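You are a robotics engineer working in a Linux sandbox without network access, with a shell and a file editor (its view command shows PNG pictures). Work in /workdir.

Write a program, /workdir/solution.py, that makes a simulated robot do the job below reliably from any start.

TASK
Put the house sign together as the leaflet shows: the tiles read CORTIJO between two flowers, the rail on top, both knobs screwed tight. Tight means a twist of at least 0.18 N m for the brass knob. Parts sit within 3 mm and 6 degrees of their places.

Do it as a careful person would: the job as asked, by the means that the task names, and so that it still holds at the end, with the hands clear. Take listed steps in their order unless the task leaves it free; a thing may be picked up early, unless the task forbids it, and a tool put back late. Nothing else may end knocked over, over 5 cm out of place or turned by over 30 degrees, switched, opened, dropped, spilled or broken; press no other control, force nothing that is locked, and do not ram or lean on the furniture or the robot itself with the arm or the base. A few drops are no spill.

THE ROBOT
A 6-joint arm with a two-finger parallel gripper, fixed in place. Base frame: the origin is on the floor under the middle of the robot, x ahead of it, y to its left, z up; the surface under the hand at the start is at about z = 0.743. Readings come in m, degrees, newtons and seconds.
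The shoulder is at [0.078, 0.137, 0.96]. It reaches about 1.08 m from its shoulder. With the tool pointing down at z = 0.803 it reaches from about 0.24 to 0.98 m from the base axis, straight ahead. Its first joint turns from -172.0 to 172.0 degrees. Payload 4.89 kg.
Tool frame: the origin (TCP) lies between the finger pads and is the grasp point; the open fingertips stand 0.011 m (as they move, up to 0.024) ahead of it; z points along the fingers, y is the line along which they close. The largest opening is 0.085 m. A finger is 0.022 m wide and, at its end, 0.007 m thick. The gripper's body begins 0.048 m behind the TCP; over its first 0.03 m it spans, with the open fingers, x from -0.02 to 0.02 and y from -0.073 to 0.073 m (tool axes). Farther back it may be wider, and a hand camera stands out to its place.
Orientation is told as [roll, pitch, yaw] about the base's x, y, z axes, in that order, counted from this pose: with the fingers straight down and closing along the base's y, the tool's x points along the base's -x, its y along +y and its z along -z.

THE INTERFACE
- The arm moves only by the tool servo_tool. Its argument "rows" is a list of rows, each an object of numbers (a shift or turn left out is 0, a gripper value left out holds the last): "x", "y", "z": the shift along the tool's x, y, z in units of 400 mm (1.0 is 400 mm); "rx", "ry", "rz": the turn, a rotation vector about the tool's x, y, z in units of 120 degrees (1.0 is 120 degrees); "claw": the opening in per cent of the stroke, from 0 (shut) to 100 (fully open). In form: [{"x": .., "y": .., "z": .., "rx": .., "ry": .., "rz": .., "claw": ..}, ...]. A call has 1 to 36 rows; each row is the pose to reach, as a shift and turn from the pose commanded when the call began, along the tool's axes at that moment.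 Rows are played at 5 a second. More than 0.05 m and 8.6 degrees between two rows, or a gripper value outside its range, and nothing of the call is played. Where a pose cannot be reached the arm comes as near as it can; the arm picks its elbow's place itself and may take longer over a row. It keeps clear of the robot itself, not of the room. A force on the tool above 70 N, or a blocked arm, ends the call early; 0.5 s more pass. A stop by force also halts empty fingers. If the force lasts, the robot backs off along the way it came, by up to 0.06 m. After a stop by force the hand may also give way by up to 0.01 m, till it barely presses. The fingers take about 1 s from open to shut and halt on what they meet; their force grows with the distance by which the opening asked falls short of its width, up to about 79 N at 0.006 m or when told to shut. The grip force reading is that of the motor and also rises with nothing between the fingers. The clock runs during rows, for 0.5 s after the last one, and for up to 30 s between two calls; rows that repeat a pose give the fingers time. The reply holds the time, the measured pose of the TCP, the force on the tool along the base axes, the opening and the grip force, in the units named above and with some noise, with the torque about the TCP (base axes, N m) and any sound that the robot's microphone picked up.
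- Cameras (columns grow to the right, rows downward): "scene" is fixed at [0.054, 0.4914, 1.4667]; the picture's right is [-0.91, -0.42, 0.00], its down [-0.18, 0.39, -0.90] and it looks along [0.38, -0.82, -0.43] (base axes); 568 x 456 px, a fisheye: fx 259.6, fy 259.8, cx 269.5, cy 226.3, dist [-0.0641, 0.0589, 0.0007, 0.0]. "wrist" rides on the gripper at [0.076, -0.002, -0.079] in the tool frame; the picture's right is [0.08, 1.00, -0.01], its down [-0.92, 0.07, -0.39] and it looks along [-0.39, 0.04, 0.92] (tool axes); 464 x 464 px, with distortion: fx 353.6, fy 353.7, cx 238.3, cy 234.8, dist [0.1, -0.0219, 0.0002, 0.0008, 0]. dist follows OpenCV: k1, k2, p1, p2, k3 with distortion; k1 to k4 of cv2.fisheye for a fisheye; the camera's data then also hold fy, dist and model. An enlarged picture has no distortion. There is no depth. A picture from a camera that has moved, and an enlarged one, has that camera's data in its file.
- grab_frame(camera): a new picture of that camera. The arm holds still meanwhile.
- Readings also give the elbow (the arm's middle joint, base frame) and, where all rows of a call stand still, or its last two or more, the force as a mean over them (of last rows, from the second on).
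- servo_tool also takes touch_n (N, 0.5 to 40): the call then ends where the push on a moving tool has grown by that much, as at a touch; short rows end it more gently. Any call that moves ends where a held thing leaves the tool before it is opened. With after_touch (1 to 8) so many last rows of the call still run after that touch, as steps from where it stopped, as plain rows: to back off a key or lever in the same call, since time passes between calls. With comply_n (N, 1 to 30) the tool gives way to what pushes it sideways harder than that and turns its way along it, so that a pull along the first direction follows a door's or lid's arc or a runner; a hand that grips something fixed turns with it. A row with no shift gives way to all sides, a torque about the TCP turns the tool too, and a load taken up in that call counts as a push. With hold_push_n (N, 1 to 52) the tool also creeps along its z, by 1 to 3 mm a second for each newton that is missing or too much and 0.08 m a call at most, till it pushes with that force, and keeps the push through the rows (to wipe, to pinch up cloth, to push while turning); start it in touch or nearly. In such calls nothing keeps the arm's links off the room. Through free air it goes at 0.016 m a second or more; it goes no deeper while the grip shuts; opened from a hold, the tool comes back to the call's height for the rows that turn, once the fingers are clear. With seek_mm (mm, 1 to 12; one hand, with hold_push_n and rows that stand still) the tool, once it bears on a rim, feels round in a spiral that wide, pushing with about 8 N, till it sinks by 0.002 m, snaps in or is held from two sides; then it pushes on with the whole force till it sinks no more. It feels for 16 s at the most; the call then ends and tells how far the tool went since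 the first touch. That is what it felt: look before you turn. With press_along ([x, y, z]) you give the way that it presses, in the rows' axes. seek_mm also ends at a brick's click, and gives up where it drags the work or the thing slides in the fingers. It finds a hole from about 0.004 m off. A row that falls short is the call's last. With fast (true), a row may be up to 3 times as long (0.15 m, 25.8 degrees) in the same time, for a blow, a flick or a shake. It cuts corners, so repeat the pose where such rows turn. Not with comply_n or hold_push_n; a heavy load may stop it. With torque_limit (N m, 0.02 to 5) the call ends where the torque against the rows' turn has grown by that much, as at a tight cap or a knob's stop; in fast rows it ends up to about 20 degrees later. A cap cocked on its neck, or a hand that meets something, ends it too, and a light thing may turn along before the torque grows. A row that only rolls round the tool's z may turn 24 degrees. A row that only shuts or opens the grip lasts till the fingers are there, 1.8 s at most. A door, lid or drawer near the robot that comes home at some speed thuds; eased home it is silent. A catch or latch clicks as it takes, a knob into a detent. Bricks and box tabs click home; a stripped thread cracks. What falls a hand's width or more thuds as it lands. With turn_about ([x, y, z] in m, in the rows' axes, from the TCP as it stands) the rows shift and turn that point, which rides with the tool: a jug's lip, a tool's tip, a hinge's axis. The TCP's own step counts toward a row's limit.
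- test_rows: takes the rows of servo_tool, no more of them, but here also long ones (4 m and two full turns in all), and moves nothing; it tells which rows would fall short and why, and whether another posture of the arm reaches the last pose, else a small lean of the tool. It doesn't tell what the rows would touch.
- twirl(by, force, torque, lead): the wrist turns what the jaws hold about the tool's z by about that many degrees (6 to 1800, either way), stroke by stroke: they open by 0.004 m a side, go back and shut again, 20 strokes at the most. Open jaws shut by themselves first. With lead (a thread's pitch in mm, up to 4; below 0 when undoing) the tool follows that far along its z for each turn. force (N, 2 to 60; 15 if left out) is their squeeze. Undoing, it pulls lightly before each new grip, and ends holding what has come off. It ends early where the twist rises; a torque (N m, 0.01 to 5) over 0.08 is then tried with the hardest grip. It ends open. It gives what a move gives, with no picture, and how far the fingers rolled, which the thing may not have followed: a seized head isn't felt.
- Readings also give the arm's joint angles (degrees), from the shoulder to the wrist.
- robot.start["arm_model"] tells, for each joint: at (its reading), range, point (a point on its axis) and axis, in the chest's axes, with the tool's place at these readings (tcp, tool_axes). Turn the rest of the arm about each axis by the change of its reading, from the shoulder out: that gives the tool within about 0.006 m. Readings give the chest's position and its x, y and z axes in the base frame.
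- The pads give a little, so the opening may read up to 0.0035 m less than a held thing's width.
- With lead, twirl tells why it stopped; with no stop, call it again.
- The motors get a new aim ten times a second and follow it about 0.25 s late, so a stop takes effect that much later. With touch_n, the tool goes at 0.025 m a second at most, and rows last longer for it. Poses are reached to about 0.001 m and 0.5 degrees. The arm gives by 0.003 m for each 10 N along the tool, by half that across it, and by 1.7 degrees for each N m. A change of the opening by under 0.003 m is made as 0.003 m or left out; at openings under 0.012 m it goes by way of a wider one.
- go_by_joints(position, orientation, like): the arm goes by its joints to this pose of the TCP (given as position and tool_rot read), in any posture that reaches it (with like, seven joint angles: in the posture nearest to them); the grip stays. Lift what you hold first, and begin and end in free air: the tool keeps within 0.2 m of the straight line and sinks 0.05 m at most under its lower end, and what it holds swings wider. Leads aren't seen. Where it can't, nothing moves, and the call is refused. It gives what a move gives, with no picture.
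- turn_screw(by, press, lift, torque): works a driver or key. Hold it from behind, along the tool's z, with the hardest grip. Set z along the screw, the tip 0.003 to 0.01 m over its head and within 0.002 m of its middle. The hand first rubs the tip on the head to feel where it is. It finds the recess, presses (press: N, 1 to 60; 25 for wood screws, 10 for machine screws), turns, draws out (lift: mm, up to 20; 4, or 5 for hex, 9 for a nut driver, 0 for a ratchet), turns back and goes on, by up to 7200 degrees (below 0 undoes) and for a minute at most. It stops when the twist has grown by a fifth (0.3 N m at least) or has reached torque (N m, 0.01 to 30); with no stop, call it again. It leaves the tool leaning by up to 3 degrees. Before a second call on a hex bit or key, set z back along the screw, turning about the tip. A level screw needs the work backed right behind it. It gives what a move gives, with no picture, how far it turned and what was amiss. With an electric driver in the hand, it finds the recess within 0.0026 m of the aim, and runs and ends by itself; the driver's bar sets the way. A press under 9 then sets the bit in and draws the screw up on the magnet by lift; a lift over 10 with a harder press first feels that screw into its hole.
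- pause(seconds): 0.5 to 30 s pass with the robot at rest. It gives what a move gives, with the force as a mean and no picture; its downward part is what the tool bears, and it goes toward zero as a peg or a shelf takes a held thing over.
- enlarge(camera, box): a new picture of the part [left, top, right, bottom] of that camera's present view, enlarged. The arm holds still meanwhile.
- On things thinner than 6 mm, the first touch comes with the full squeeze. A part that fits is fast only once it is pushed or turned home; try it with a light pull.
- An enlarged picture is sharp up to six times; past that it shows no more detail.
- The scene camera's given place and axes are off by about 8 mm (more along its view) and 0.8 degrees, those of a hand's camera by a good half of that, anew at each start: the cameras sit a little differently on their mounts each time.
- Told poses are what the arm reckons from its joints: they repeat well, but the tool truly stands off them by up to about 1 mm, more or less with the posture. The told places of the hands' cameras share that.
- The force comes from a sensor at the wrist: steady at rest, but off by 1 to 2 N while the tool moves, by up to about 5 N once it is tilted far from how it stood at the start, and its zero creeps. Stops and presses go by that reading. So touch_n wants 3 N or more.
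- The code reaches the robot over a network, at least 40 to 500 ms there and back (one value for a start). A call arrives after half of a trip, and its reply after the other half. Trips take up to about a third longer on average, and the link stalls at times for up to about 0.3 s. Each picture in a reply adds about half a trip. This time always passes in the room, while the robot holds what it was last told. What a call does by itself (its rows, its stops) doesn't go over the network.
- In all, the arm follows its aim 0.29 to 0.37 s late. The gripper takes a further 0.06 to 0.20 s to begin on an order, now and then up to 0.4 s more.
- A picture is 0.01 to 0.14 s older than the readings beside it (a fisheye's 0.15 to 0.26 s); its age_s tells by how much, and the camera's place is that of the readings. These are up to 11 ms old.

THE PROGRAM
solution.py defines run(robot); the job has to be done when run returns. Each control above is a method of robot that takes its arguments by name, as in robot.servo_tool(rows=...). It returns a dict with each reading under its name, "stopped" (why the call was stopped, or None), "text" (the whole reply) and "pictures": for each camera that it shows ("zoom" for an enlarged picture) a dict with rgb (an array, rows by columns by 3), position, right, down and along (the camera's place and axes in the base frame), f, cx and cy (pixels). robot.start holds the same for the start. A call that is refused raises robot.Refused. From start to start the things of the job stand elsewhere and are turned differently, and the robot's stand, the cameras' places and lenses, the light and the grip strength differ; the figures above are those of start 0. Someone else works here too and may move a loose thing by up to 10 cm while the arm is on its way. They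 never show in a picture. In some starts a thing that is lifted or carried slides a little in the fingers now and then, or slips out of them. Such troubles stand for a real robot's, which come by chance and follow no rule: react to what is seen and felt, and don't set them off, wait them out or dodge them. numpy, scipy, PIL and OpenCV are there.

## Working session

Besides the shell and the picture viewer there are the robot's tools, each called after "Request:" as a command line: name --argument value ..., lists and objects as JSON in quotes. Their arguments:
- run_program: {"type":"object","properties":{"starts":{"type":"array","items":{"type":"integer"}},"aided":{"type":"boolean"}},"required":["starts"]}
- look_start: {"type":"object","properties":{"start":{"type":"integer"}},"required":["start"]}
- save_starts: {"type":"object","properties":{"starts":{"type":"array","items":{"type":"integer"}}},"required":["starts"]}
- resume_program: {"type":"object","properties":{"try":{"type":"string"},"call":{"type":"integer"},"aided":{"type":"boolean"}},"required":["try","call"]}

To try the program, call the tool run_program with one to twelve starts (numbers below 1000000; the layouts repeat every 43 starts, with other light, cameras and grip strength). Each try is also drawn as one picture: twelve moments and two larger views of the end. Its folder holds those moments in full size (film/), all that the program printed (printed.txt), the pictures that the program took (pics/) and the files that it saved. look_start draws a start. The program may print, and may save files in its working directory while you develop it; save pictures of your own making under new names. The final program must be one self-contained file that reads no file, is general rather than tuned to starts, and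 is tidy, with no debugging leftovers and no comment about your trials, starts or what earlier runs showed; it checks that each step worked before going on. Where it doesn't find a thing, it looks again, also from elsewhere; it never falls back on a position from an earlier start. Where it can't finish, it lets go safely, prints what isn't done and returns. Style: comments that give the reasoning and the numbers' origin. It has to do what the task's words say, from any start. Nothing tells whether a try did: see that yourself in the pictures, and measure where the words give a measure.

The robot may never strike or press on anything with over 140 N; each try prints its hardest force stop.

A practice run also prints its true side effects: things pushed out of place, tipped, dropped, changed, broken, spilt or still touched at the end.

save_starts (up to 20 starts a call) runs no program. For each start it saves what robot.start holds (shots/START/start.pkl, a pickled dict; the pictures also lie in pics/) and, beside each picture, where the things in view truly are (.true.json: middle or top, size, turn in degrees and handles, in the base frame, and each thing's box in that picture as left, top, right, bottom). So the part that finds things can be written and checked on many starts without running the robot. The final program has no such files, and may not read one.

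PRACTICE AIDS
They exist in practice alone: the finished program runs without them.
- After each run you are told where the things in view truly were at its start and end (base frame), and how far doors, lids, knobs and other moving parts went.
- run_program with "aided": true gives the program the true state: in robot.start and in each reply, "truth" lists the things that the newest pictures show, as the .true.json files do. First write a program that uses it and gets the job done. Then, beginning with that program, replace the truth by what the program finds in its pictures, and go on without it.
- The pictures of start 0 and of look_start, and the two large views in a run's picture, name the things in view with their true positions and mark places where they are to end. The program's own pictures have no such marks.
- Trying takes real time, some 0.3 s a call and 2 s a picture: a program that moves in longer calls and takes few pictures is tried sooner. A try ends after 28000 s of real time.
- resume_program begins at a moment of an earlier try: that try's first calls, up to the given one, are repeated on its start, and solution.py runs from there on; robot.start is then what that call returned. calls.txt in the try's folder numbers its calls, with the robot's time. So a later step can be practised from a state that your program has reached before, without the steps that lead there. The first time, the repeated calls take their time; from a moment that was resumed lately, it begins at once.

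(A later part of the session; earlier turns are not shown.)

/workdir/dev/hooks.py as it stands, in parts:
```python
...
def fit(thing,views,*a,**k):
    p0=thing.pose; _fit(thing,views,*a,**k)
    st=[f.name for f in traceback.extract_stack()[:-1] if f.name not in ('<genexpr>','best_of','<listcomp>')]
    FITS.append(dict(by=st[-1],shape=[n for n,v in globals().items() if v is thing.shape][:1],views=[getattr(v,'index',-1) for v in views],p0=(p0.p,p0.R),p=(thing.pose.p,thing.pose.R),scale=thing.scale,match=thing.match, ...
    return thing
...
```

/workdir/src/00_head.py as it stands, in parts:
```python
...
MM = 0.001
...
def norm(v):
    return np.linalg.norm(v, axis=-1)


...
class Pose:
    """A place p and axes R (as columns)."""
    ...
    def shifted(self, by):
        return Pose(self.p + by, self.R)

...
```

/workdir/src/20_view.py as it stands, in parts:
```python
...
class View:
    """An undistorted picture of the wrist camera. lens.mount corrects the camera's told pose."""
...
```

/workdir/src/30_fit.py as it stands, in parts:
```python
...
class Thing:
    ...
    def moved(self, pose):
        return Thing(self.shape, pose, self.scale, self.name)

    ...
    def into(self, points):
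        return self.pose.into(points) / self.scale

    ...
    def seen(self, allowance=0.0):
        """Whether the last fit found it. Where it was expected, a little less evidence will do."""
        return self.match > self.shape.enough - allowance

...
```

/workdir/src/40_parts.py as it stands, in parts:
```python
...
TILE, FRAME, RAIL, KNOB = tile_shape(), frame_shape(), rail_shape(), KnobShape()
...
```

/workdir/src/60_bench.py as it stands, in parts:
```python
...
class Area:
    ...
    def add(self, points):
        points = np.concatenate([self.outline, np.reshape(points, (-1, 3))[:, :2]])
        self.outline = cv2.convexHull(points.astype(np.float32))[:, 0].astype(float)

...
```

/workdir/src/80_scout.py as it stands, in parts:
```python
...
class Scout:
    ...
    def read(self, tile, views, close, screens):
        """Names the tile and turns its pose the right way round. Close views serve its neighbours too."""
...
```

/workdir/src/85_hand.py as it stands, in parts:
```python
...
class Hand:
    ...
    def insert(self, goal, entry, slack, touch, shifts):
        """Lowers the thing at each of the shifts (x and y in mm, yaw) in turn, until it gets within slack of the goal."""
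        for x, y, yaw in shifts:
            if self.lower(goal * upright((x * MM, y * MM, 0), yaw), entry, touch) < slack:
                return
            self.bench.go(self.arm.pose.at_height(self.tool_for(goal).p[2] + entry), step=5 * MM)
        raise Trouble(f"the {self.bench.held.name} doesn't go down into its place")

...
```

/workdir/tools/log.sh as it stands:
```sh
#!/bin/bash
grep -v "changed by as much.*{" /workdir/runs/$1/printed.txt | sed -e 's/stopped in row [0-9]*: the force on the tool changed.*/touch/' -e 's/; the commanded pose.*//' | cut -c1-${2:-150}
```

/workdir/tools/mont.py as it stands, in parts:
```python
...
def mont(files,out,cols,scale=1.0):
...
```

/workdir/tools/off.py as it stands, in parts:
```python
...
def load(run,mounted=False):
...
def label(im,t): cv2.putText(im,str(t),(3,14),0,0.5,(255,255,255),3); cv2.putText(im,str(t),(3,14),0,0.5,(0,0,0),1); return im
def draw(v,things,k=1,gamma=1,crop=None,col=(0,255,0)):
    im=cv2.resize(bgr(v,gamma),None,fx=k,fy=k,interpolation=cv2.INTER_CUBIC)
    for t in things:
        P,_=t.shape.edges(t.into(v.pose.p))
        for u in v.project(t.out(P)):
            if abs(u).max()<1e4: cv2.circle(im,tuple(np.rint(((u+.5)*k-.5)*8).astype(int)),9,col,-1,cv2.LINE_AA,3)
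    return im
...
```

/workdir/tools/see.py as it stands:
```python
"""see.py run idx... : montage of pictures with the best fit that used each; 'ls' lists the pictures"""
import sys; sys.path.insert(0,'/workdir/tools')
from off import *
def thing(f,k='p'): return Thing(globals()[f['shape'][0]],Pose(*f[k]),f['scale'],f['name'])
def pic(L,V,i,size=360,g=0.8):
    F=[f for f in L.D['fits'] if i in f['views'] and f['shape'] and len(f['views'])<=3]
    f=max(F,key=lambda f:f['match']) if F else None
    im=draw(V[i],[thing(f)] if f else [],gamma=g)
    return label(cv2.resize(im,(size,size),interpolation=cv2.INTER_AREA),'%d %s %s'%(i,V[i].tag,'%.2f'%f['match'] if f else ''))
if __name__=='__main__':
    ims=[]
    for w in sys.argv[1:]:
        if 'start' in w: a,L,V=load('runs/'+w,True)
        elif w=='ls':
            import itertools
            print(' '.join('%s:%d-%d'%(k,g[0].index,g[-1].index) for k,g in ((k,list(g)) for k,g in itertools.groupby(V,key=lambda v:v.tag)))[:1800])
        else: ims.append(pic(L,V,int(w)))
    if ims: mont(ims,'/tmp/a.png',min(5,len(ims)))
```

```bash
cd /workdir && tools/log.sh 018_start36 170 | sed -n '/== starting the left/,$p' | grep -v "^   ! " | head -50; tools/log.sh 018_start10 170 | sed -n '/== tightening the left/,$p' | grep -v "^   ! " | head -48
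```

```text
== starting the left knob call 283 pic 87 t 557.7 real 400
  measure frame [0.2 1.3 0. ] [ 0.    0.   -0.39] m 0.94
  picked knob x0 g9 d8 t0 l0 look [-0.6 -0.   0. ] [0. 0. 0.] m 0.95 w -0.4
  hold [ 0.2  0.  -0.2] [-0.  -0.4 -0. ] 0.91 0.92 [ 0.  -0.2  0. ] TRUE [-0.4  0.1  0.4] tilt 0
  over [-0.4 -0.3  0. ] 0.97
  lower [-1.  -0.3  3.6] touch
  seek 602.9 [0.5704, 0.2776, 0.8401] [-0.1, 0.2, 174.4] F [-0.85, -0.2, 7.89] T [-0.11, -0.13, 0.01] w 0.0231 33.4 {'the tool went since the first touch': [0.0031, -0.00
   [ 3.4 -1.2 -1.1] clock: 602.9
position: [0.5704, 0.2776, 0.8401]
tool_rot: [-0.1, 0.2, 174.4]
contact_force: [-4.1, 4.8, 5.7]
mean force: [-0.85, -0.2, 7.89]
torque: [-0.11, -0.13, 0.01]
gripper_width: 0.0231
grip_force: 33.4
joint angles: [15.2, 24.5, 0.0, 108.1, 132.7, 90.0, -159.2]
elbow: [0.2278, 0.0529, 1.3469]
  turned 610.4 [0.5698, 0.2758, 0.8391] [0.1, 0.0, -148.8] F [-3.8, -1.6, 2.6] T [-0.06, 0.04, -0.01] w 0.0231 33.4 
   [ 2.8 -3.  -2.1] None
  pulled 613.1 [0.5701, 0.276, 0.8391] [0.2, 0.1, -148.7] F [-0.7, -0.4, 0.5] T [-0.04, 0.1, -0.01] w 0.0231 33.3 {'stopped in row 6': "the force on the tool changed by a
   [ 3.1 -2.8 -2.1] touch
== tightening the left knob call 306 pic 92 t 615.9 real 475
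  measure frame [ 3.1 -2.   0. ] [ 0.    0.   -0.15] m 0.93
  stroke 164.8 0.0231 31.6 [-0.8  0.2  0.8] [-0.02 -0.1  -0.02] None
  stroke 165.7 0.0231 17.6 [-0.4  0.5  0.8] [-0.04 -0.12 -0.01] None
  stroke 165.2 0.0231 4.2 [-0.4  0.   0.1] [ 0.   -0.04 -0.01] None
  stroke 165.1 0.0231 31.8 [0.2 0.2 0.8] [ 0.03 -0.09 -0.03] None
  stroke 165.5 0.0234 17.6 [-0.9 -0.3  0.9] [ 0.05 -0.07  0.  ] None
  stroke 18.0 0.0231 18.2 [-0.1 -1.   0.6] [-0.03  0.   -0.12] stopped in row 13: the torque grew by the amount asked
  twists [0.13 0.16 0.16 0.23 0.25 0.26 0.3  0.32 0.33 0.28 0.27 0.26 0.28 0.25 0.23 0.23 0.25 0.31 0.35 0.33] -0.01
  gap [-0.2  0.8  0.6] 0.93
Knob tightened to 0.33 N m.
== starting the right knob call 376 pic 96 t 744.9 real 590
  measure frame [-0.5  0.8  0. ] [ 0.    0.   -0.13] m 0.98
  picked knob x0 g9 d6 t30 l0 look [-0.  -0.2 -0. ] [-0.03  0.    0.  ] m 0.94 w -0.1
  hold [-1.1 -0.   5.6] [ 0.  -9.7  0. ] 0.65 0.68 [ 0.  -1.2  0. ] TRUE [-1.  -0.7 -0.2] tilt 0
  lower [0.  0.2 0.9] touch
  picked knob x0 g9 d8 t0 l0 look [-0.8  0.7  0. ] [0. 0. 0.] m 0.95 w -0.1
  hold [-0.6  0.   0.2] [0.  0.3 0. ] 0.88 0.92 [ 0.  -0.5  0. ] TRUE [-0.9  0.1  0. ] tilt 0
  over [ 0.5 -0.1  0. ] 0.93
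  lower [ 0.9  0.9 -0.5] touch
  turned 816.5 [0.8665, 0.2088, 0.8388] [0.0, -0.1, -159.8] F [-4.1, -1.7, 4.3] T [-0.02, -0.1, 0.0] w 0.0234 32.5 
   [-0.9 -0.9 -1.4] None
  pulled 819.5 [0.8667, 0.2092, 0.8388] [0.0, 0.0, -159.5] F [-0.4, 1.0, -0.4] T [0.02, -0.08, -0.03] w 0.0234 32.4 {'stopped in row 8': "the force on the tool changed by
   [-0.7 -0.5 -1.4] touch
== tightening the right knob call 414 pic 104 t 822.2 real 648
  measure frame [ 0.1 -0.4  0. ] [ 0.    0.   -0.07] m 0.96
  stroke 165.0 0.0231 3.7 [-0.2 -0.5  0.7] [-0.05 -0.05 -0.03] None
  stroke 165.4 0.0231 3.2 [-0.9  1.   0.8] [-0.13 -0.1  -0.03] None
  stroke 165.0 0.0231 18.7 [-1.3  0.   1. ] [ 0.   -0.14 -0.02] None
== tightening the left knob call 326 pic 93 t 728.5 real 472
  measure frame [-0.7  0.1  0. ] [ 0.    0.   -0.03] m 0.91
  stroke 165.2 0.0231 5.0 [3.2 1.2 0.9] [-0.06 -0.04  0.04] None
  stroke -130.3 0.0231 23.4 [-0.1  0.9  1.2] [-0.05 -0.03  0.01] stopped in row 3: the held thing left the tool
  stroke 164.9 0.0231 2.8 [3.9 1.3 0.5] [-0.05  0.05  0.04] None
  stroke -162.6 0.0231 6.3 [ 0.4 -0.4  1.2] [ 0.01  0.04 -0.01] stopped in row 1: the held thing left the tool
  stroke 164.7 0.0231 22.9 [-3.1 -2.1  1.4] [-0.09  0.06  0.04] None
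  stroke 164.9 0.0231 18.1 [ 0.5 -0.6  1.4] [0.02 0.   0.02] None
  stroke -126.8 0.0231 17.2 [0.1 0.7 0.8] [-0.01  0.01  0.04] stopped in row 3: the held thing left the tool
  stroke 165.2 0.0231 4.6 [0.2 0.4 0.8] [0.04 0.04 0.05] None
  stroke 165.2 0.0231 23.9 [0.4 0.6 1. ] [0.02 0.07 0.02] None
  stroke -126.9 0.0231 4.5 [0.3 0.5 0.5] [ 0.02  0.05 -0.02] stopped in row 3: the held thing left the tool
  stroke -96.8 0.0231 12.5 [0.2 0.2 0.9] [-0.02  0.01  0.02] stopped in row 5: the held thing left the tool
  stroke 95.4 0.0231 10.2 [ 0.2 -0.1  1.2] [-0.01  0.02 -0.11] stopped in row 19: the torque grew by the amount asked
  twists [0.16 0.25 0.23 0.33 0.35] 0.01
  gap [-0.   0.6 -0.1] 0.91
Knob tightened to 0.33 N m.
== starting the right knob call 411 pic 97 t 897.0 real 611
  measure frame [-0.2  0.9  0. ] [ 0.    0.   -0.09] m 0.91
  picked knob x0 g9 d8 t0 l0 look [-0.6  0.2  0. ] [0. 0. 0.] m 0.95 w -0.3
  hold [ 0.  -0.  -0.7] [ 0.  -0.4 -0. ] 0.64 0.92 [-0.  -0.5  0. ] TRUE [-0.4 -0.6 -0.7] tilt 0
  over [ 0.4 -0.6  0. ] 0.89
  lower [ 0.7  0.6 -0.1] touch
  turned 933.0 [0.8621, 0.2767, 0.8367] [0.1, 0.0, -155.0] F [1.6, -1.8, 3.4] T [0.17, 0.3, 0.03] w 0.0231 97.0 
   [-0.6 -0.5 -1.2] None
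  pulled 936.2 [0.8622, 0.2766, 0.8367] [0.0, 0.0, -154.9] F [-0.1, -0.5, -0.3] T [0.01, 0.05, 0.02] w 0.0231 96.5 {'stopped in row 8': "the force on the tool changed by 
   [-0.5 -0.6 -1.2] touch
== tightening the right knob call 433 pic 102 t 939.0 real 647
  measure frame [-0.7 -0.3  0. ] [ 0.    0.   -0.04] m 0.92
  stroke -101.0 0.0231 8.9 [ 6.3  4.  -0.4] [-0.01 -0.07  0.  ] stopped in row 5: the held thing left the tool
  stroke 165.7 0.0231 12.1 [ 0.4 -2.7  1.2] [ 0.01 -0.02  0.03] None
  stroke 165.5 0.0231 7.8 [ 1.  -2.   0.7] [-0.11  0.16  0.05] None
  stroke 164.8 0.0231 9.9 [3.8 1.5 0.5] [0.03 0.02 0.05] None
  stroke -93.2 0.0231 10.5 [-0.1 -0.9  0.2] [-0.02  0.17  0.04] stopped in row 5: the held thing left the tool
  stroke 165.2 0.0231 10.2 [0.4 0.5 0.9] [0.01 0.06 0.03] None
  stroke -100.3 0.0231 9.2 [0.6 0.3 0.4] [0.02 0.01 0.04] stopped in row 5: the held thing left the tool
  stroke 165.0 0.0231 10.1 [0.4 0.6 0.7] [-0.06  0.08  0.05] None
  stroke 164.9 0.0231 12.1 [ 0.8  0.7 -0.1] [-0.08  0.12  0.03] None
  stroke -138.0 0.0231 20.1 [0.3 0.3 0.5] [-0.03  0.05  0.04] stopped in row 2: the held thing left the tool
  stroke -119.3 0.0231 25.5 [0.7 0.7 0.3] [-0.04  0.07  0.04] stopped in row 4: the held thing left the tool
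  stroke -39.0 0.0231 12.5 [0.7 0.  0.5] [ 0.03  0.08 -0.06] stopped in row 10: the torque grew by the amount asked
  twists [0.1  0.15 0.18 0.19 0.2  0.27 0.31 0.28 0.39 0.36] 0.01
  gap [-0.8  0.3 -0.1] 0.90
Knob tightened to 0.36 N m.
== the last check of the tiles call 524 pic 106 t 1117.4 real 798
  measure frame [-0.7  0.4  0. ] [0.  0.  0.1] m 0.92
The sign is put together.
real 813 pics 118 calls 430
```

```bash
cd /workdir && tools/log.sh 018_start33 170 | grep -E "knob \[|Trouble|picked knob|measure frame|frame \(" ; tools/log.sh 018_start16 200 | sed -n '/== the rail/,$p' | head -14; tools/log.sh 018_start6 170 | sed -n '/== tile 5/,$p' | head -40;  tools/log.sh 018_start13 170 | grep -B2 -A4 "7.4\] tilt"
```

```text
  measure frame [-0.4 -0.3  0. ] [0.   0.   0.03] m 0.93
  frame ('frame [0.8687 0.214  0.7376] yaw -105.2 up 1.00 m 0.93 | true iron sign frame [-0.3 -0. ] yaw -105.0 tilt 0 z 0.737', 0.9399) table 0.7376
  enter 32 knob [0.7292 0.107  0.7376] yaw 0.0 up 1.00 m 0.86 | true brass knob [ 0.2 -0. ] yaw -118.0 tilt 0 z 0.737
  enter 34 knob [ 0.8062 -0.0945  0.7492] yaw -82.9 up 0.00 m 0.72 | true brass knob [-0.4  4.3] yaw -81.0 tilt 90 z 0.737
  measure frame [0.2 1.2 0. ] [ 0.    0.   -0.22] m 0.92
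  measure frame [ 0.  -0.1  0. ] [ 0.    0.   -0.09] m 0.91
  measure frame [0.  0.3 0. ] [ 0.    0.   -0.03] m 0.93
  picked knob x0 g9 d8 t0 l0 look [-0.5 -0.1  0. ] [0. 0. 0.] m 0.93 w -0.1
  measure frame [-0.9  0.5  0. ] [ 0.    0.   -0.26] m 0.95
  measure frame [ 0.2 -2.4  0. ] [ 0.    0.   -0.93] m 0.91
  picked knob x0 g9 d6 t0 l0 look [-0.  -0.  -0.2] [ 0.04  0.   -0.  ] m 0.90 w -0.1
Trouble with starting the right knob: the knob isn't where it was.
  enter 108 knob [0.6903 0.0798 0.7492] yaw -171.9 up 0.00 m 0.89 | true brass knob [4.2 1.2] yaw -82.0 tilt 90 z 0.732
  measure frame [-0.1  0.2  0. ] [0.   0.   0.04] m 0.94
  picked knob x0 g9 d6 t30 l0 look [ 0.  -0.1  0.1] [ 0.  0. -0.] m 0.93 w -0.1
  picked knob x0 g9 d8 t0 l0 look [1.  0.9 0. ] [0. 0. 0.] m 0.94 w -0.1
  measure frame [4.6 0.8 0. ] [ 0.    0.   -0.25] m 0.88
  measure frame [-0.6  2.5  0. ] [ 0.    0.   -1.22] m 0.48
Trouble with the last check of the tiles: the frame isn't where it was.
  measure frame [ 0.4 -0.1  0. ] [ 0.    0.   -0.06] m 0.91
  frame ('frame [0.8761 0.2072 0.7376] yaw -113.2 up 1.00 m 0.91 | true iron sign frame [0.1 0.2] yaw -113.0 tilt 0 z 0.737', 0.9399) table 0.7376
  measure frame [-0. -0.  0.] [0.   0.   0.07] m 0.94
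== the rail call 262 pic 77 t 588.7 real 374
  measure frame [0.4 0.4 0. ] [0.   0.   0.21] m 0.96
  measure rail [0.1 0.  0. ] [ 0.    0.   -0.11] m 0.96
  picked rail x0 g8 d6 t0 l0 look [0.  0.1 0. ] [0. 0. 0.] m 0.89 w -0.2
   ! 279 623.1 [0.7272, 0.6079, 0.8729] 0.0 {'stopped in row 4': 'the held thing left the tool
Trouble with the rail: a move ended early: stopped in row 4: the held thing left the tool
  measure rail [ 0.1 -0.1  0. ] [ 0.    0.   -0.04] m 0.96
  enter 89 rail [0.7287 0.6084 0.7423] yaw 85.4 up 1.00 m 0.96 | true top rail [0.7 0.4] yaw -95.0 tilt 0 z 0.735
  measure frame [0.1 0.1 0. ] [ 0.    0.   -0.02] m 0.95
  measure rail [-0.4  0.2  0. ] [ 0.    0.   -0.01] m 0.97
  picked rail x0 g8 d6 t0 l0 look [0. 0. 0.] [0. 0. 0.] m 0.92 w 0.3
  hold [ 0.   0.  -0.6] [0.  0.7 0. ] 0.94 0.95 [-0.   0.3  0. ] TRUE [-0.3 -0.1  0.4] tilt 0
  over [0.  0.2 0. ] 0.96
  lower [ 0.3 -0.5 -0.2] touch
== tile 5 (T) call 152 pic 56 t 335.9 real 247
  picked T x0 g7 d9 t0 l0 look [-0.7 -2.4  0. ] [0.   0.   0.35] m 0.89 w 0.1
  hold [4.  0.  6.1] [-0.  -2.1 -0. ] 0.57 0.93 [ 0.  -0.2 -0. ] TRUE [ 0.5 -0.  -1.3] tilt 0
  over [0. 0. 0.] 0.92
  lower [ 0.5  0.1 16.4] touch
  lower [ 0.2  0.4 16.4] touch
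  lower [ 1.4  0.1 16.2] touch
  lower [ 0.3 -0.3 16.2] touch
  lower [ 0.1 -0.  16.4] touch
  lower [ 1.2 -0.2  7.9] touch
  lower [ 0.5 -1.2 16.6] touch
  lower [-0.7 -0.2  8. ] touch
  lower [ 1.2  0.4 16.6] touch
Trouble with tile 5 (T): the T doesn't go down into its place.
  hold [ 1.6  0.  -5.2] [ 0.  -0.7 -0. ] 0.60 0.65 [ 0.  -0.2 -0. ] TRUE [-2.1  0.2 -7.8] tilt 2 SLIP
  lower [ 0.1 -0.9  8. ] touch
  hold [ 1.1  0.  -5.4] [-0.  -0.5 -0. ] 0.76 0.68 [ 0.  -0.4  0. ] TRUE [-2.4  0.2 -7. ] tilt 2 SLIP
  lower [-0.1 -0.7  8. ] touch
  hold [-0.1  0.  -6.3] [ 0.  -0.1 -0. ] 0.65 0.72 [-0.   0.1  0. ] TRUE [-2.4  1.3 -7.1] tilt 2 SLIP
  lower [-0.1 -0.9  8.1] touch
  hold [-4.  -0.  -8.2] [0.  2.5 0. ] 0.78 0.95 [0.  0.5 0. ] TRUE [-2.7  0.8 -7.1] tilt 2 SLIP
  lower [-0.2  0.5  8.2] touch
  picked T x0 g7 d9 t0 l0 look [-3.3 -0.   0. ] [ 0.    0.   -0.04] m 0.90 w 0.1
  hold [1.6 0.  2.9] [-0.  -3.6 -0. ] 0.84 0.89 [-0.  -0.5 -0. ] TRUE [0.5 0.2 0.1] tilt 0
  over [ 0.  -0.3  0. ] 0.87
  lower [ 0.8 -1.1  9. ] touch
  lower [ 1.2 -1.3  9.2] touch
  lower [-1.  -0.3 -0.1] touch
  accept T [-1.7 -0.3  0.8] [ 0.  -0.7 -0. ] 0.86
Trouble with tile 5 (T): the T doesn't sit right.
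  measure rail [0.2 0.2 0. ] [ 0.    0.   -0.08] m 0.96
  enter 78 rail [0.322  0.6696 0.7428] yaw 148.2 up 1.00 m 0.96 | true top rail [ 0.  -0.4] yaw -32.0 tilt 0 z 0.735
  enter 83 flower [0.2728 0.5915 0.741 ] yaw -47.7 up 1.00 m 0.85 | true flower tile [-0.2 -0.5] yaw -47.0 tilt 0 z 0.741
  enter 101 knob [0.7494 0.4018 0.735 ] yaw 0.0 up 1.00 m 0.80 | true brass knob [0.4 0.8] yaw -37.0 tilt 0 z 0.735
  enter 103 knob [0.7766 0.3464 0.735 ] yaw 0.0 up 1.00 m 0.80 | true brass knob [0.6 0.4] yaw -22.0 tilt 0 z 0.735
  enter 105 O [0.5877 0.3366 0.7402] yaw 116.4 up 1.00 m 0.89 | true letter o tile [-0.3 -0.4] yaw 117.0 tilt 0 z 0.741
  enter 105 J [0.5488 0.3711 0.7402] yaw 116.3 up 1.00 m 0.87 | true letter j tile [-0.2  0.1] yaw 117.0 tilt 0 z 0.741
  enter 105 I [0.626  0.2581 0.7403] yaw 116.1 up 1.00 m 0.88 | true letter i tile [-0.   0.1] yaw 116.0 tilt 0 z 0.741
Trouble with tile 5 (T): not found: T.
Trouble with tile 5 (T): not found: T.
== tile 6 (I) call 158 pic 55 t 371.7 real 256
  picked I x0 g7 d9 t0 l0 look [ 0.4 -0.2  0. ] [ 0.    0.   -0.12] m 0.87 w 0.5
  hold [-1.1  0.  -4.1] [ 0.  -0.3 -0. ] 0.49 0.90 [-0.  -0.1  0. ] TRUE [-0.6  0.1 -7.4] tilt 0 SLIP
  over [0.  0.1 0. ] 0.95
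  lower [-0.5  0.6  3.7] touch
  accept I [0.  0.1 0.2] [ 0. -0.  0.] 0.91
== tile 7 (J) call 175 pic 59 t 410.5 real 278
```

```bash
cd /workdir && python - <<'E'
import pickle
D=pickle.load(open('runs/018_start33/shots.pkl','rb'))
for s in D['shots'][-14:]:
    if s['truth'] and any('knob' in t['name'] for t in s['truth']):
        for t in s['truth']: print(t)
        break
E
du -sh runs; df -h /workdir | tail -1
```

```text
{'name': 'iron sign frame', 'centre': [0.876, 0.207, 0.779], 'size': [0.362, 0.066, 0.084], 'yaw': -113.0, 'tilt': 0, 'foot_top_z': [0.737, 0.821]}
{'name': 'flower tile', 'centre': [0.827, 0.091, 0.777], 'size': [0.029, 0.007, 0.056], 'yaw': -113.0, 'tilt': 0, 'foot_top_z': [0.748, 0.805]}
{'name': 'letter c tile', 'centre': [0.914, 0.294, 0.777], 'size': [0.029, 0.007, 0.056], 'yaw': -113.0, 'tilt': 0, 'foot_top_z': [0.748, 0.805]}
{'name': 'letter o tile', 'centre': [0.901, 0.265, 0.777], 'size': [0.029, 0.007, 0.056], 'yaw': -113.0, 'tilt': 0, 'foot_top_z': [0.748, 0.805]}
{'name': 'letter r tile', 'centre': [0.889, 0.236, 0.777], 'size': [0.029, 0.007, 0.056], 'yaw': -113.0, 'tilt': 0, 'foot_top_z': [0.748, 0.805]}
{'name': 'letter t tile', 'centre': [0.876, 0.207, 0.777], 'size': [0.029, 0.007, 0.056], 'yaw': -113.0, 'tilt': 0, 'foot_top_z': [0.748, 0.805]}
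{'name': 'letter i tile', 'centre': [0.864, 0.178, 0.777], 'size': [0.029, 0.007, 0.056], 'yaw': -113.0, 'tilt': 0, 'foot_top_z': [0.748, 0.805]}
{'name': 'letter j tile', 'centre': [0.852, 0.15, 0.777], 'size': [0.029, 0.007, 0.056], 'yaw': -113.0, 'tilt': 0, 'foot_top_z': [0.748, 0.805]}
{'name': 'letter o tile', 'centre': [0.84, 0.12, 0.777], 'size': [0.029, 0.007, 0.056], 'yaw': -113.0, 'tilt': 0, 'foot_top_z': [0.748, 0.805]}
{'name': 'flower tile', 'centre': [0.926, 0.323, 0.777], 'size': [0.029, 0.007, 0.056], 'yaw': -113.0, 'tilt': 0, 'foot_top_z': [0.748, 0.805]}
{'name': 'top rail', 'centre': [0.877, 0.207, 0.804], 'size': [0.323, 0.017, 0.012], 'yaw': -113.0, 'tilt': 0, 'foot_top_z': [0.798, 0.81]}
{'name': 'brass knob', 'centre': [0.817, 0.068, 0.825], 'size': [0.023, 0.023, 0.031], 'yaw': -154.0, 'tilt': 0, 'foot_top_z': [0.81, 0.841]}
{'name': 'short tile holder', 'centre': [0.572, 0.176, 0.745], 'size': [0.186, 0.055, 0.016], 'yaw': -123.0, 'tilt': 0, 'foot_top_z': [0.737, 0.753]}
{'name': 'sign leaflet', 'centre': [1.048, 0.198, 0.861], 'size': [0.391, 0.179, 0.247], 'yaw': -96.0, 'tilt': 0, 'foot_top_z': [0.737, 0.984]}
2.6G	runs
/dev/vda        252G  4.1G   78G   5% /
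```

```bash
cd /workdir && cat > tools/hold.py <<'E'
import sys; sys.path.insert(0,'/workdir/tools')
from see import *
def cases(runs):
    for run in runs:
        a,L,V=load(run,True); seen=set()
        for f in L.D['fits']:
            if f['by'] in('carry','see_hold') and f['views'][0] not in seen and f['views'][0]-1 not in seen:
                i=f['views'][0]; seen.add(i); t=thing(f,'p0')
                z=V[i+1] if i+1<len(V) and V[i+1].tag==V[i].tag else V[i]
                c=[u for u in V[i].truth or [] if norm(np.array(u['centre'])-t.middle)<0.03]
                if c: yield run,V[i],z,t,(c[0]['centre']-t.middle)@t.pose.R*1000-[0,0,{KNOB:4.5,RAIL:-3.75}.get(t.shape,0)],c[0]['tilt']
if __name__=='__main__':
    out=[]
    for run,v,z,t,d,tilt in cases(sorted(glob.glob('runs/018_*'))):
        out.append((run,v.index,v.picture,z.picture,(v.tool.p,v.tool.R),v.opening,(v.lens.mount.p,v.lens.mount.R),[n for n,x in globals().items() if x is t.shape][0],(t.pose.p,t.pose.R),t.scale,d,tilt))
    pickle.dump(out,open('/tmp/holds.pkl','wb')); print(len(out))
E
python tools/hold.py
cat > /tmp/h2.py <<'E'
import sys; sys.path.insert(0,'/workdir/tools')
from see import *
class LL: pass
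def cases():
    for run,i,p,zp,tool,op,mount,shape,pose,s,d,tilt in pickle.load(open('/tmp/holds.pkl','rb')):
        L=LL(); L.mount=Pose(*mount); L.doubt=1*MM
        yield run,i,View(p,L,Pose(*tool),op),View(zp,L,Pose(*tool),op),Thing(globals()[shape],Pose(*pose),s,shape),d,tilt
if __name__=='__main__':
    ims=[]
    for run,i,v,z,t,d,tilt in cases():
        if (run[-7:],i) in (('_start6',57),('start13',56),('_start0',48),('_start0',56)) or (t.name=='KNOB' and run.endswith('start1')) or (t.name=='RAIL' and tilt>3):
            ims.append(label(cv2.resize(draw(z,[t],gamma=.8),(440,440)),'%s %d %s'%(run[-7:],i,d.round(1))))
    mont(ims[:12],'/tmp/a.png',4)
E
python /tmp/h2.py
```

```text
121
```

View /tmp/a.png

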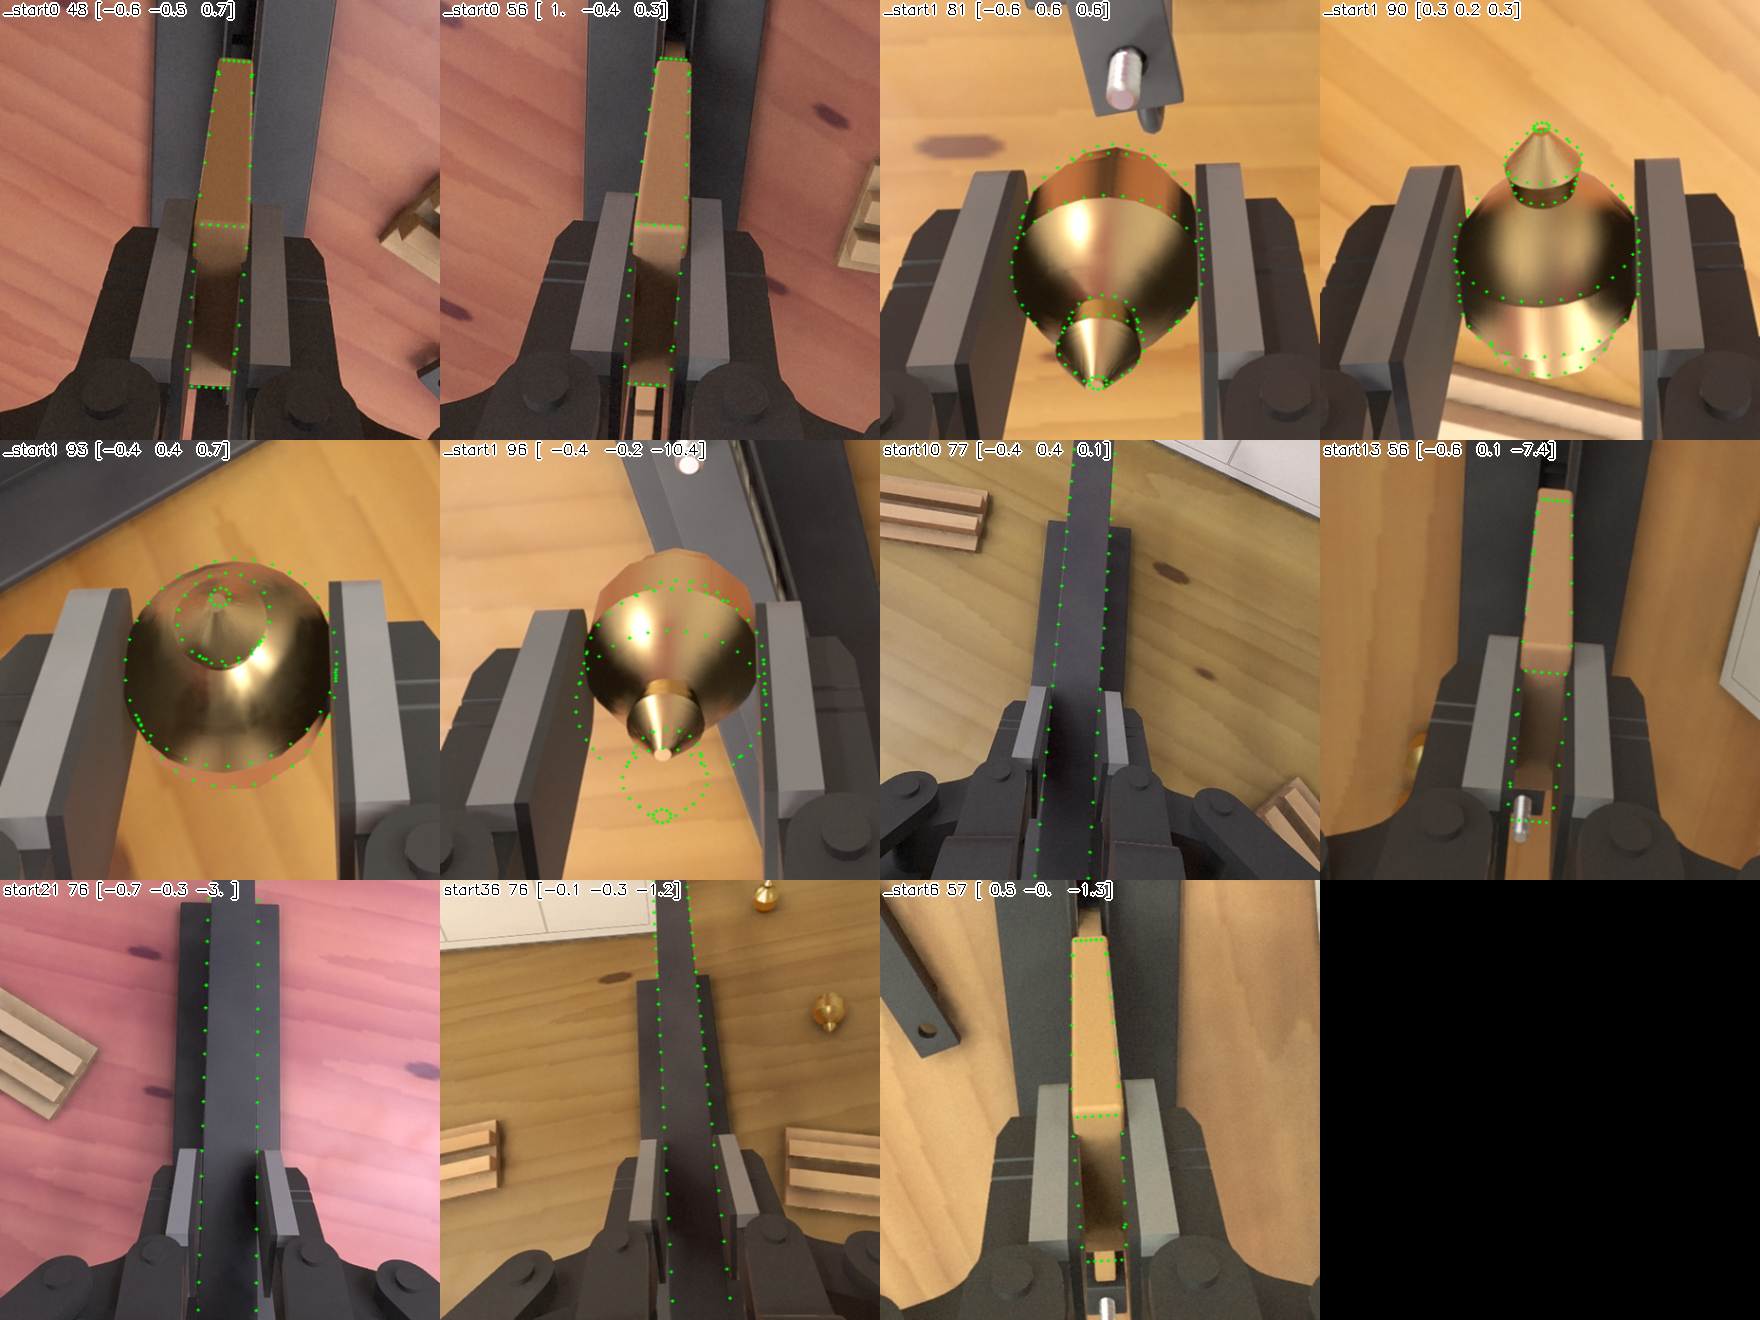

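```bash
cd /workdir && cat > /tmp/h3.py <<'E'
exec(open('/tmp/h2.py').read().split("if __name__")[0])
R={}
for run,i,v,z,t,d,tilt in cases():
    if t.name=='RAIL': continue
    row=[]
    for view in (z,):
        side=fit(t.moved(t.pose),[view],(1.5,1),(0,1,0,0,0,0,0),axes=view.tool.R)
        def F(fr,starts,reach,base=side): return max((fit(t.moved(base.pose.shifted(dz*MM*Z)),[view],reach,fr,axes=t.pose.R) for dz in starts),key=lambda u:u.match)
        a=F((0,0,3,0,0,0,0),(0,-4,-8,-12,4),(2,1))
        b=F((2,0,3,0,0,0,0),(0,),(1.5,1),a)
        c=F((2,0,0,0,0,0,0),(0,),(1.5,1))
        row+=[side.match,t.pose.into(a.pose.p)[2]*1000,a.match,*(t.pose.into(b.pose.p)[[0,2]]*1000),b.match,t.pose.into(c.pose.p)[0]*1000,c.match]
    R.setdefault(t.name,[]).append([d[0],d[2],*row])
    if abs(d[2])>2 or abs(row[1])>2.5 or row[0]<0.6: print(run[-7:],i,t.name,d.round(1),tilt,np.array(row).round(2))
for k,r in R.items():
    r=np.array(r); r=r[abs(r[:,1])<3]; print(k,len(r),'true x,z mean/std',r[:,:2].mean(0),r[:,:2].std(0))
    for n,e in (('z only',r[:,3]-r[:,1]),('xz x',r[:,5]-r[:,0]),('xz z',r[:,6]-r[:,1]),('x only',r[:,8]-r[:,0])): print('  ',n,'%.2f %.2f max %.1f'%(e.mean(),e.std(),abs(e).max()))
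    print('  match',r[:,[2,4,7,9]].mean(0),r[:,[2,4,7,9]].min(0))
E
python /tmp/h3.py
```

```text
_start1 96 KNOB [ -0.4  -0.2 -10.4] 1 [  0.38  -9.61   0.89   0.56 -10.25   0.91   0.08   0.38]
start10 61 WHOLE_TILE [ 0.6  0.5 -0.1] 0 [ 0.65  2.65  0.85 -0.64  0.01  0.91 -0.65  0.91]
start13 56 WHOLE_TILE [-0.6  0.1 -7.4] 0 [ 0.57 -6.93  0.86  0.28 -7.25  0.83 -1.56  0.61]
start16 42 WHOLE_TILE [-0.4  0.3 -2.6] 0 [ 0.61 -1.97  0.91 -0.27 -1.61  0.92 -1.04  0.87]
start36 44 WHOLE_TILE [-0.5 -0.2  0.8] 1 [ 0.58 -0.94  0.81 -0.83 -0.01  0.9  -0.82  0.9 ]
start36 99 KNOB [-1.  -0.7 -0.2] 0 [ 0.58 -5.14  0.67 -0.53 -4.18  0.67 -0.95  0.56]
_start4 59 WHOLE_TILE [ 0.2 -0.6 -1.1] 0 [ 0.51 -2.48  0.84 -0.2  -2.66  0.85  0.97  0.79]
_start6 57 WHOLE_TILE [ 0.5 -0.  -1.3] 0 [ 0.59 -2.11  0.88  0.04 -2.03  0.88  0.92  0.83]
_start6 59 WHOLE_TILE [-2.1  0.2 -7.8] 2 [ 0.7  -6.08  0.74 -0.26 -6.34  0.75  0.5   0.72]
_start6 61 WHOLE_TILE [-2.4  0.2 -7. ] 2 [ 0.78 -0.14  0.77 -0.23 -0.44  0.78 -0.01  0.78]
_start6 63 WHOLE_TILE [-2.4  1.3 -7.1] 2 [ 0.75 -0.32  0.76  0.18 -0.06  0.76  0.22  0.76]
_start6 65 WHOLE_TILE [-2.7  0.8 -7.1] 2 [ 0.78 -0.86  0.83 -0.21 -1.17  0.84  0.35  0.81]
WHOLE_TILE 86 true x,z mean/std [-0.04  0.18] [0.57 0.69]
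   z only -0.13 1.11 max 3.5
   xz x -0.07 0.56 max 1.4
   xz z -0.04 0.69 max 2.9
   x only -0.11 0.66 max 1.5
  match [0.78 0.86 0.89 0.88] [0.51 0.75 0.8  0.79]
KNOB 16 true x,z mean/std [-0.52 -0.02] [0.54 0.55]
   z only -0.54 1.29 max 4.9
   xz x 0.55 0.50 max 1.4
   xz z -0.48 1.02 max 3.9
   x only 0.31 0.61 max 1.2
  match [0.8  0.91 0.92 0.9 ] [0.58 0.67 0.67 0.56]
```

```bash
cd /workdir && for s in 0 1 4 10 33 36; do tools/log.sh 018_start$s 400 | grep -A1 -E "twists" | grep -v "^--"| grep -v gap; done; grep -h -A1 "picked rail" runs/018_*/printed.txt | cut -c1-130 | grep -v "^--" | paste - - | awk '{print $3,$6,$7,$(NF-2),$(NF-1),$NF}' | head -20; grep -h "  lower" runs/018_*/printed.txt | wc -l; grep -h -B1 -A3 "  seek" runs/018_*/printed.txt | grep -E "lower|seek|^   \[" | cut -c1-330
```

```text
  twists [0.26 0.36 0.4 ] 0.01
  twists [0.22 0.28 0.3  0.3  0.42 0.49] 0.0
  twists [0.23 0.28 0.2  0.21 0.35 0.44] -0.01
  twists [0.01 0.05 0.18 0.19 0.25 0.3  0.28 0.42 0.37] 0.01
  twists [0.13 0.13 0.15 0.15 0.25 0.24 0.31 0.3  0.35 0.4 ] -0.01
  twists [0.3  0.33 0.27 0.4  0.43] 0.0
  twists [0.16 0.25 0.23 0.33 0.35] 0.01
  twists [0.1  0.15 0.18 0.19 0.2  0.27 0.31 0.28 0.39 0.36] 0.01
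  twists [0.05 0.18 0.25 0.19 0.3  0.34 0.35] -0.02
  twists [0.06 0.1  0.12 0.21 0.31 0.25 0.35 0.31 0.45 0.14 0.32 0.26 0.33 0.11 0.4  0.43] -0.02
  twists [0.13 0.16 0.16 0.23 0.25 0.26 0.3  0.32 0.33 0.28 0.27 0.26 0.28 0.25 0.23 0.23 0.25 0.31 0.35 0.33] -0.01
  twists [0.1  0.14 0.13 0.19 0.24 0.23 0.28 0.28 0.31 0.34 0.3  0.34 0.32 0.28 0.29 0.26 0.23 0.15 0.11 0.18 0.18 0.19 0.24 0.23 0.28 0.3  0.28 0.26 0.24 0.23 0.22 0.21 0.23 0.27 0.33 0.31 0.33 0.22 0.28
 0.25 0.23 0.21 0.21 0.17 0.21 0.22 0.23 0.27 0.29 0.29 0.23 0.24 0.23 0.22 0.24 0.22 0.25 0.28 0.3  0.35 0.31 0.29 0.29 0.29 0.26 0.24 0.22 0.18 0.19 0.2  0.21 0.24 0.31 0.3  0.28 0.3  0.26 0.24
x0 t-36 l0 -0.6] tilt 0
x0 t18 l0 -0.5] tilt 0
x0 t-42 l4 tilt 4 SLIP
x0 t0 l0 tilt 0 SLIP
x0 t0 l0 -0.2] tilt 0
x0 t0 l0 tilt 0 SLIP
x0 t0 l0 now the meas
x0 t0 l0 0.4] tilt 0
x-15 t-36 l8 tilt 10 SLIP
x0 t0 l0 tilt 0 SLIP
x0 t-36 l0 0.1] tilt 0
x-30 t-48 l4 tilt 4 SLIP
x0 t0 l0 -2.3] tilt 1
x0 t-18 l0 -0.2] tilt 1
161
  seek 931.9 [0.8408, 0.2695, 0.8598] [-0.1, 0.9, 170.1] F [0.27, -0.06, 7.33] T [-0.05, -0.02, 0.03] w 0.0264 43.8 {'the tool went since the first touch': [0.0024, -0.0024, -0.0001]}
   [ 1.9 -2.7 -1.3] clock: 931.9
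  seek 655.2 [0.8852, 0.3662, 0.8415] [0.1, 0.0, 175.0] F [-0.12, 0.32, 6.03] T [0.08, -0.02, -0.02] w 0.0232 52.6 {'the tool went since the first touch': [-0.002, 0.0011, -0.0056], 'stopped in row 3': 'it sank and bears again, or is held from two sides; the commanded pose is now the measured one'}
   [-1.4  0.7 -0.8] clock: 655.2
  seek 988.1 [0.8201, 0.0672, 0.8422] [-0.3, 0.5, 155.0] F [0.19, 0.12, 7.57] T [-0.09, 0.03, -0.02] w 0.0232 53.3 {'the tool went since the first touch': [0.0004, -0.0033, 0.0]}
   [ 0.2 -2.6 -0.9] clock: 988.1
  seek 602.9 [0.5704, 0.2776, 0.8401] [-0.1, 0.2, 174.4] F [-0.85, -0.2, 7.89] T [-0.11, -0.13, 0.01] w 0.0231 33.4 {'the tool went since the first touch': [0.0031, -0.0012, -0.0005]}
   [ 3.4 -1.2 -1.1] clock: 602.9
```

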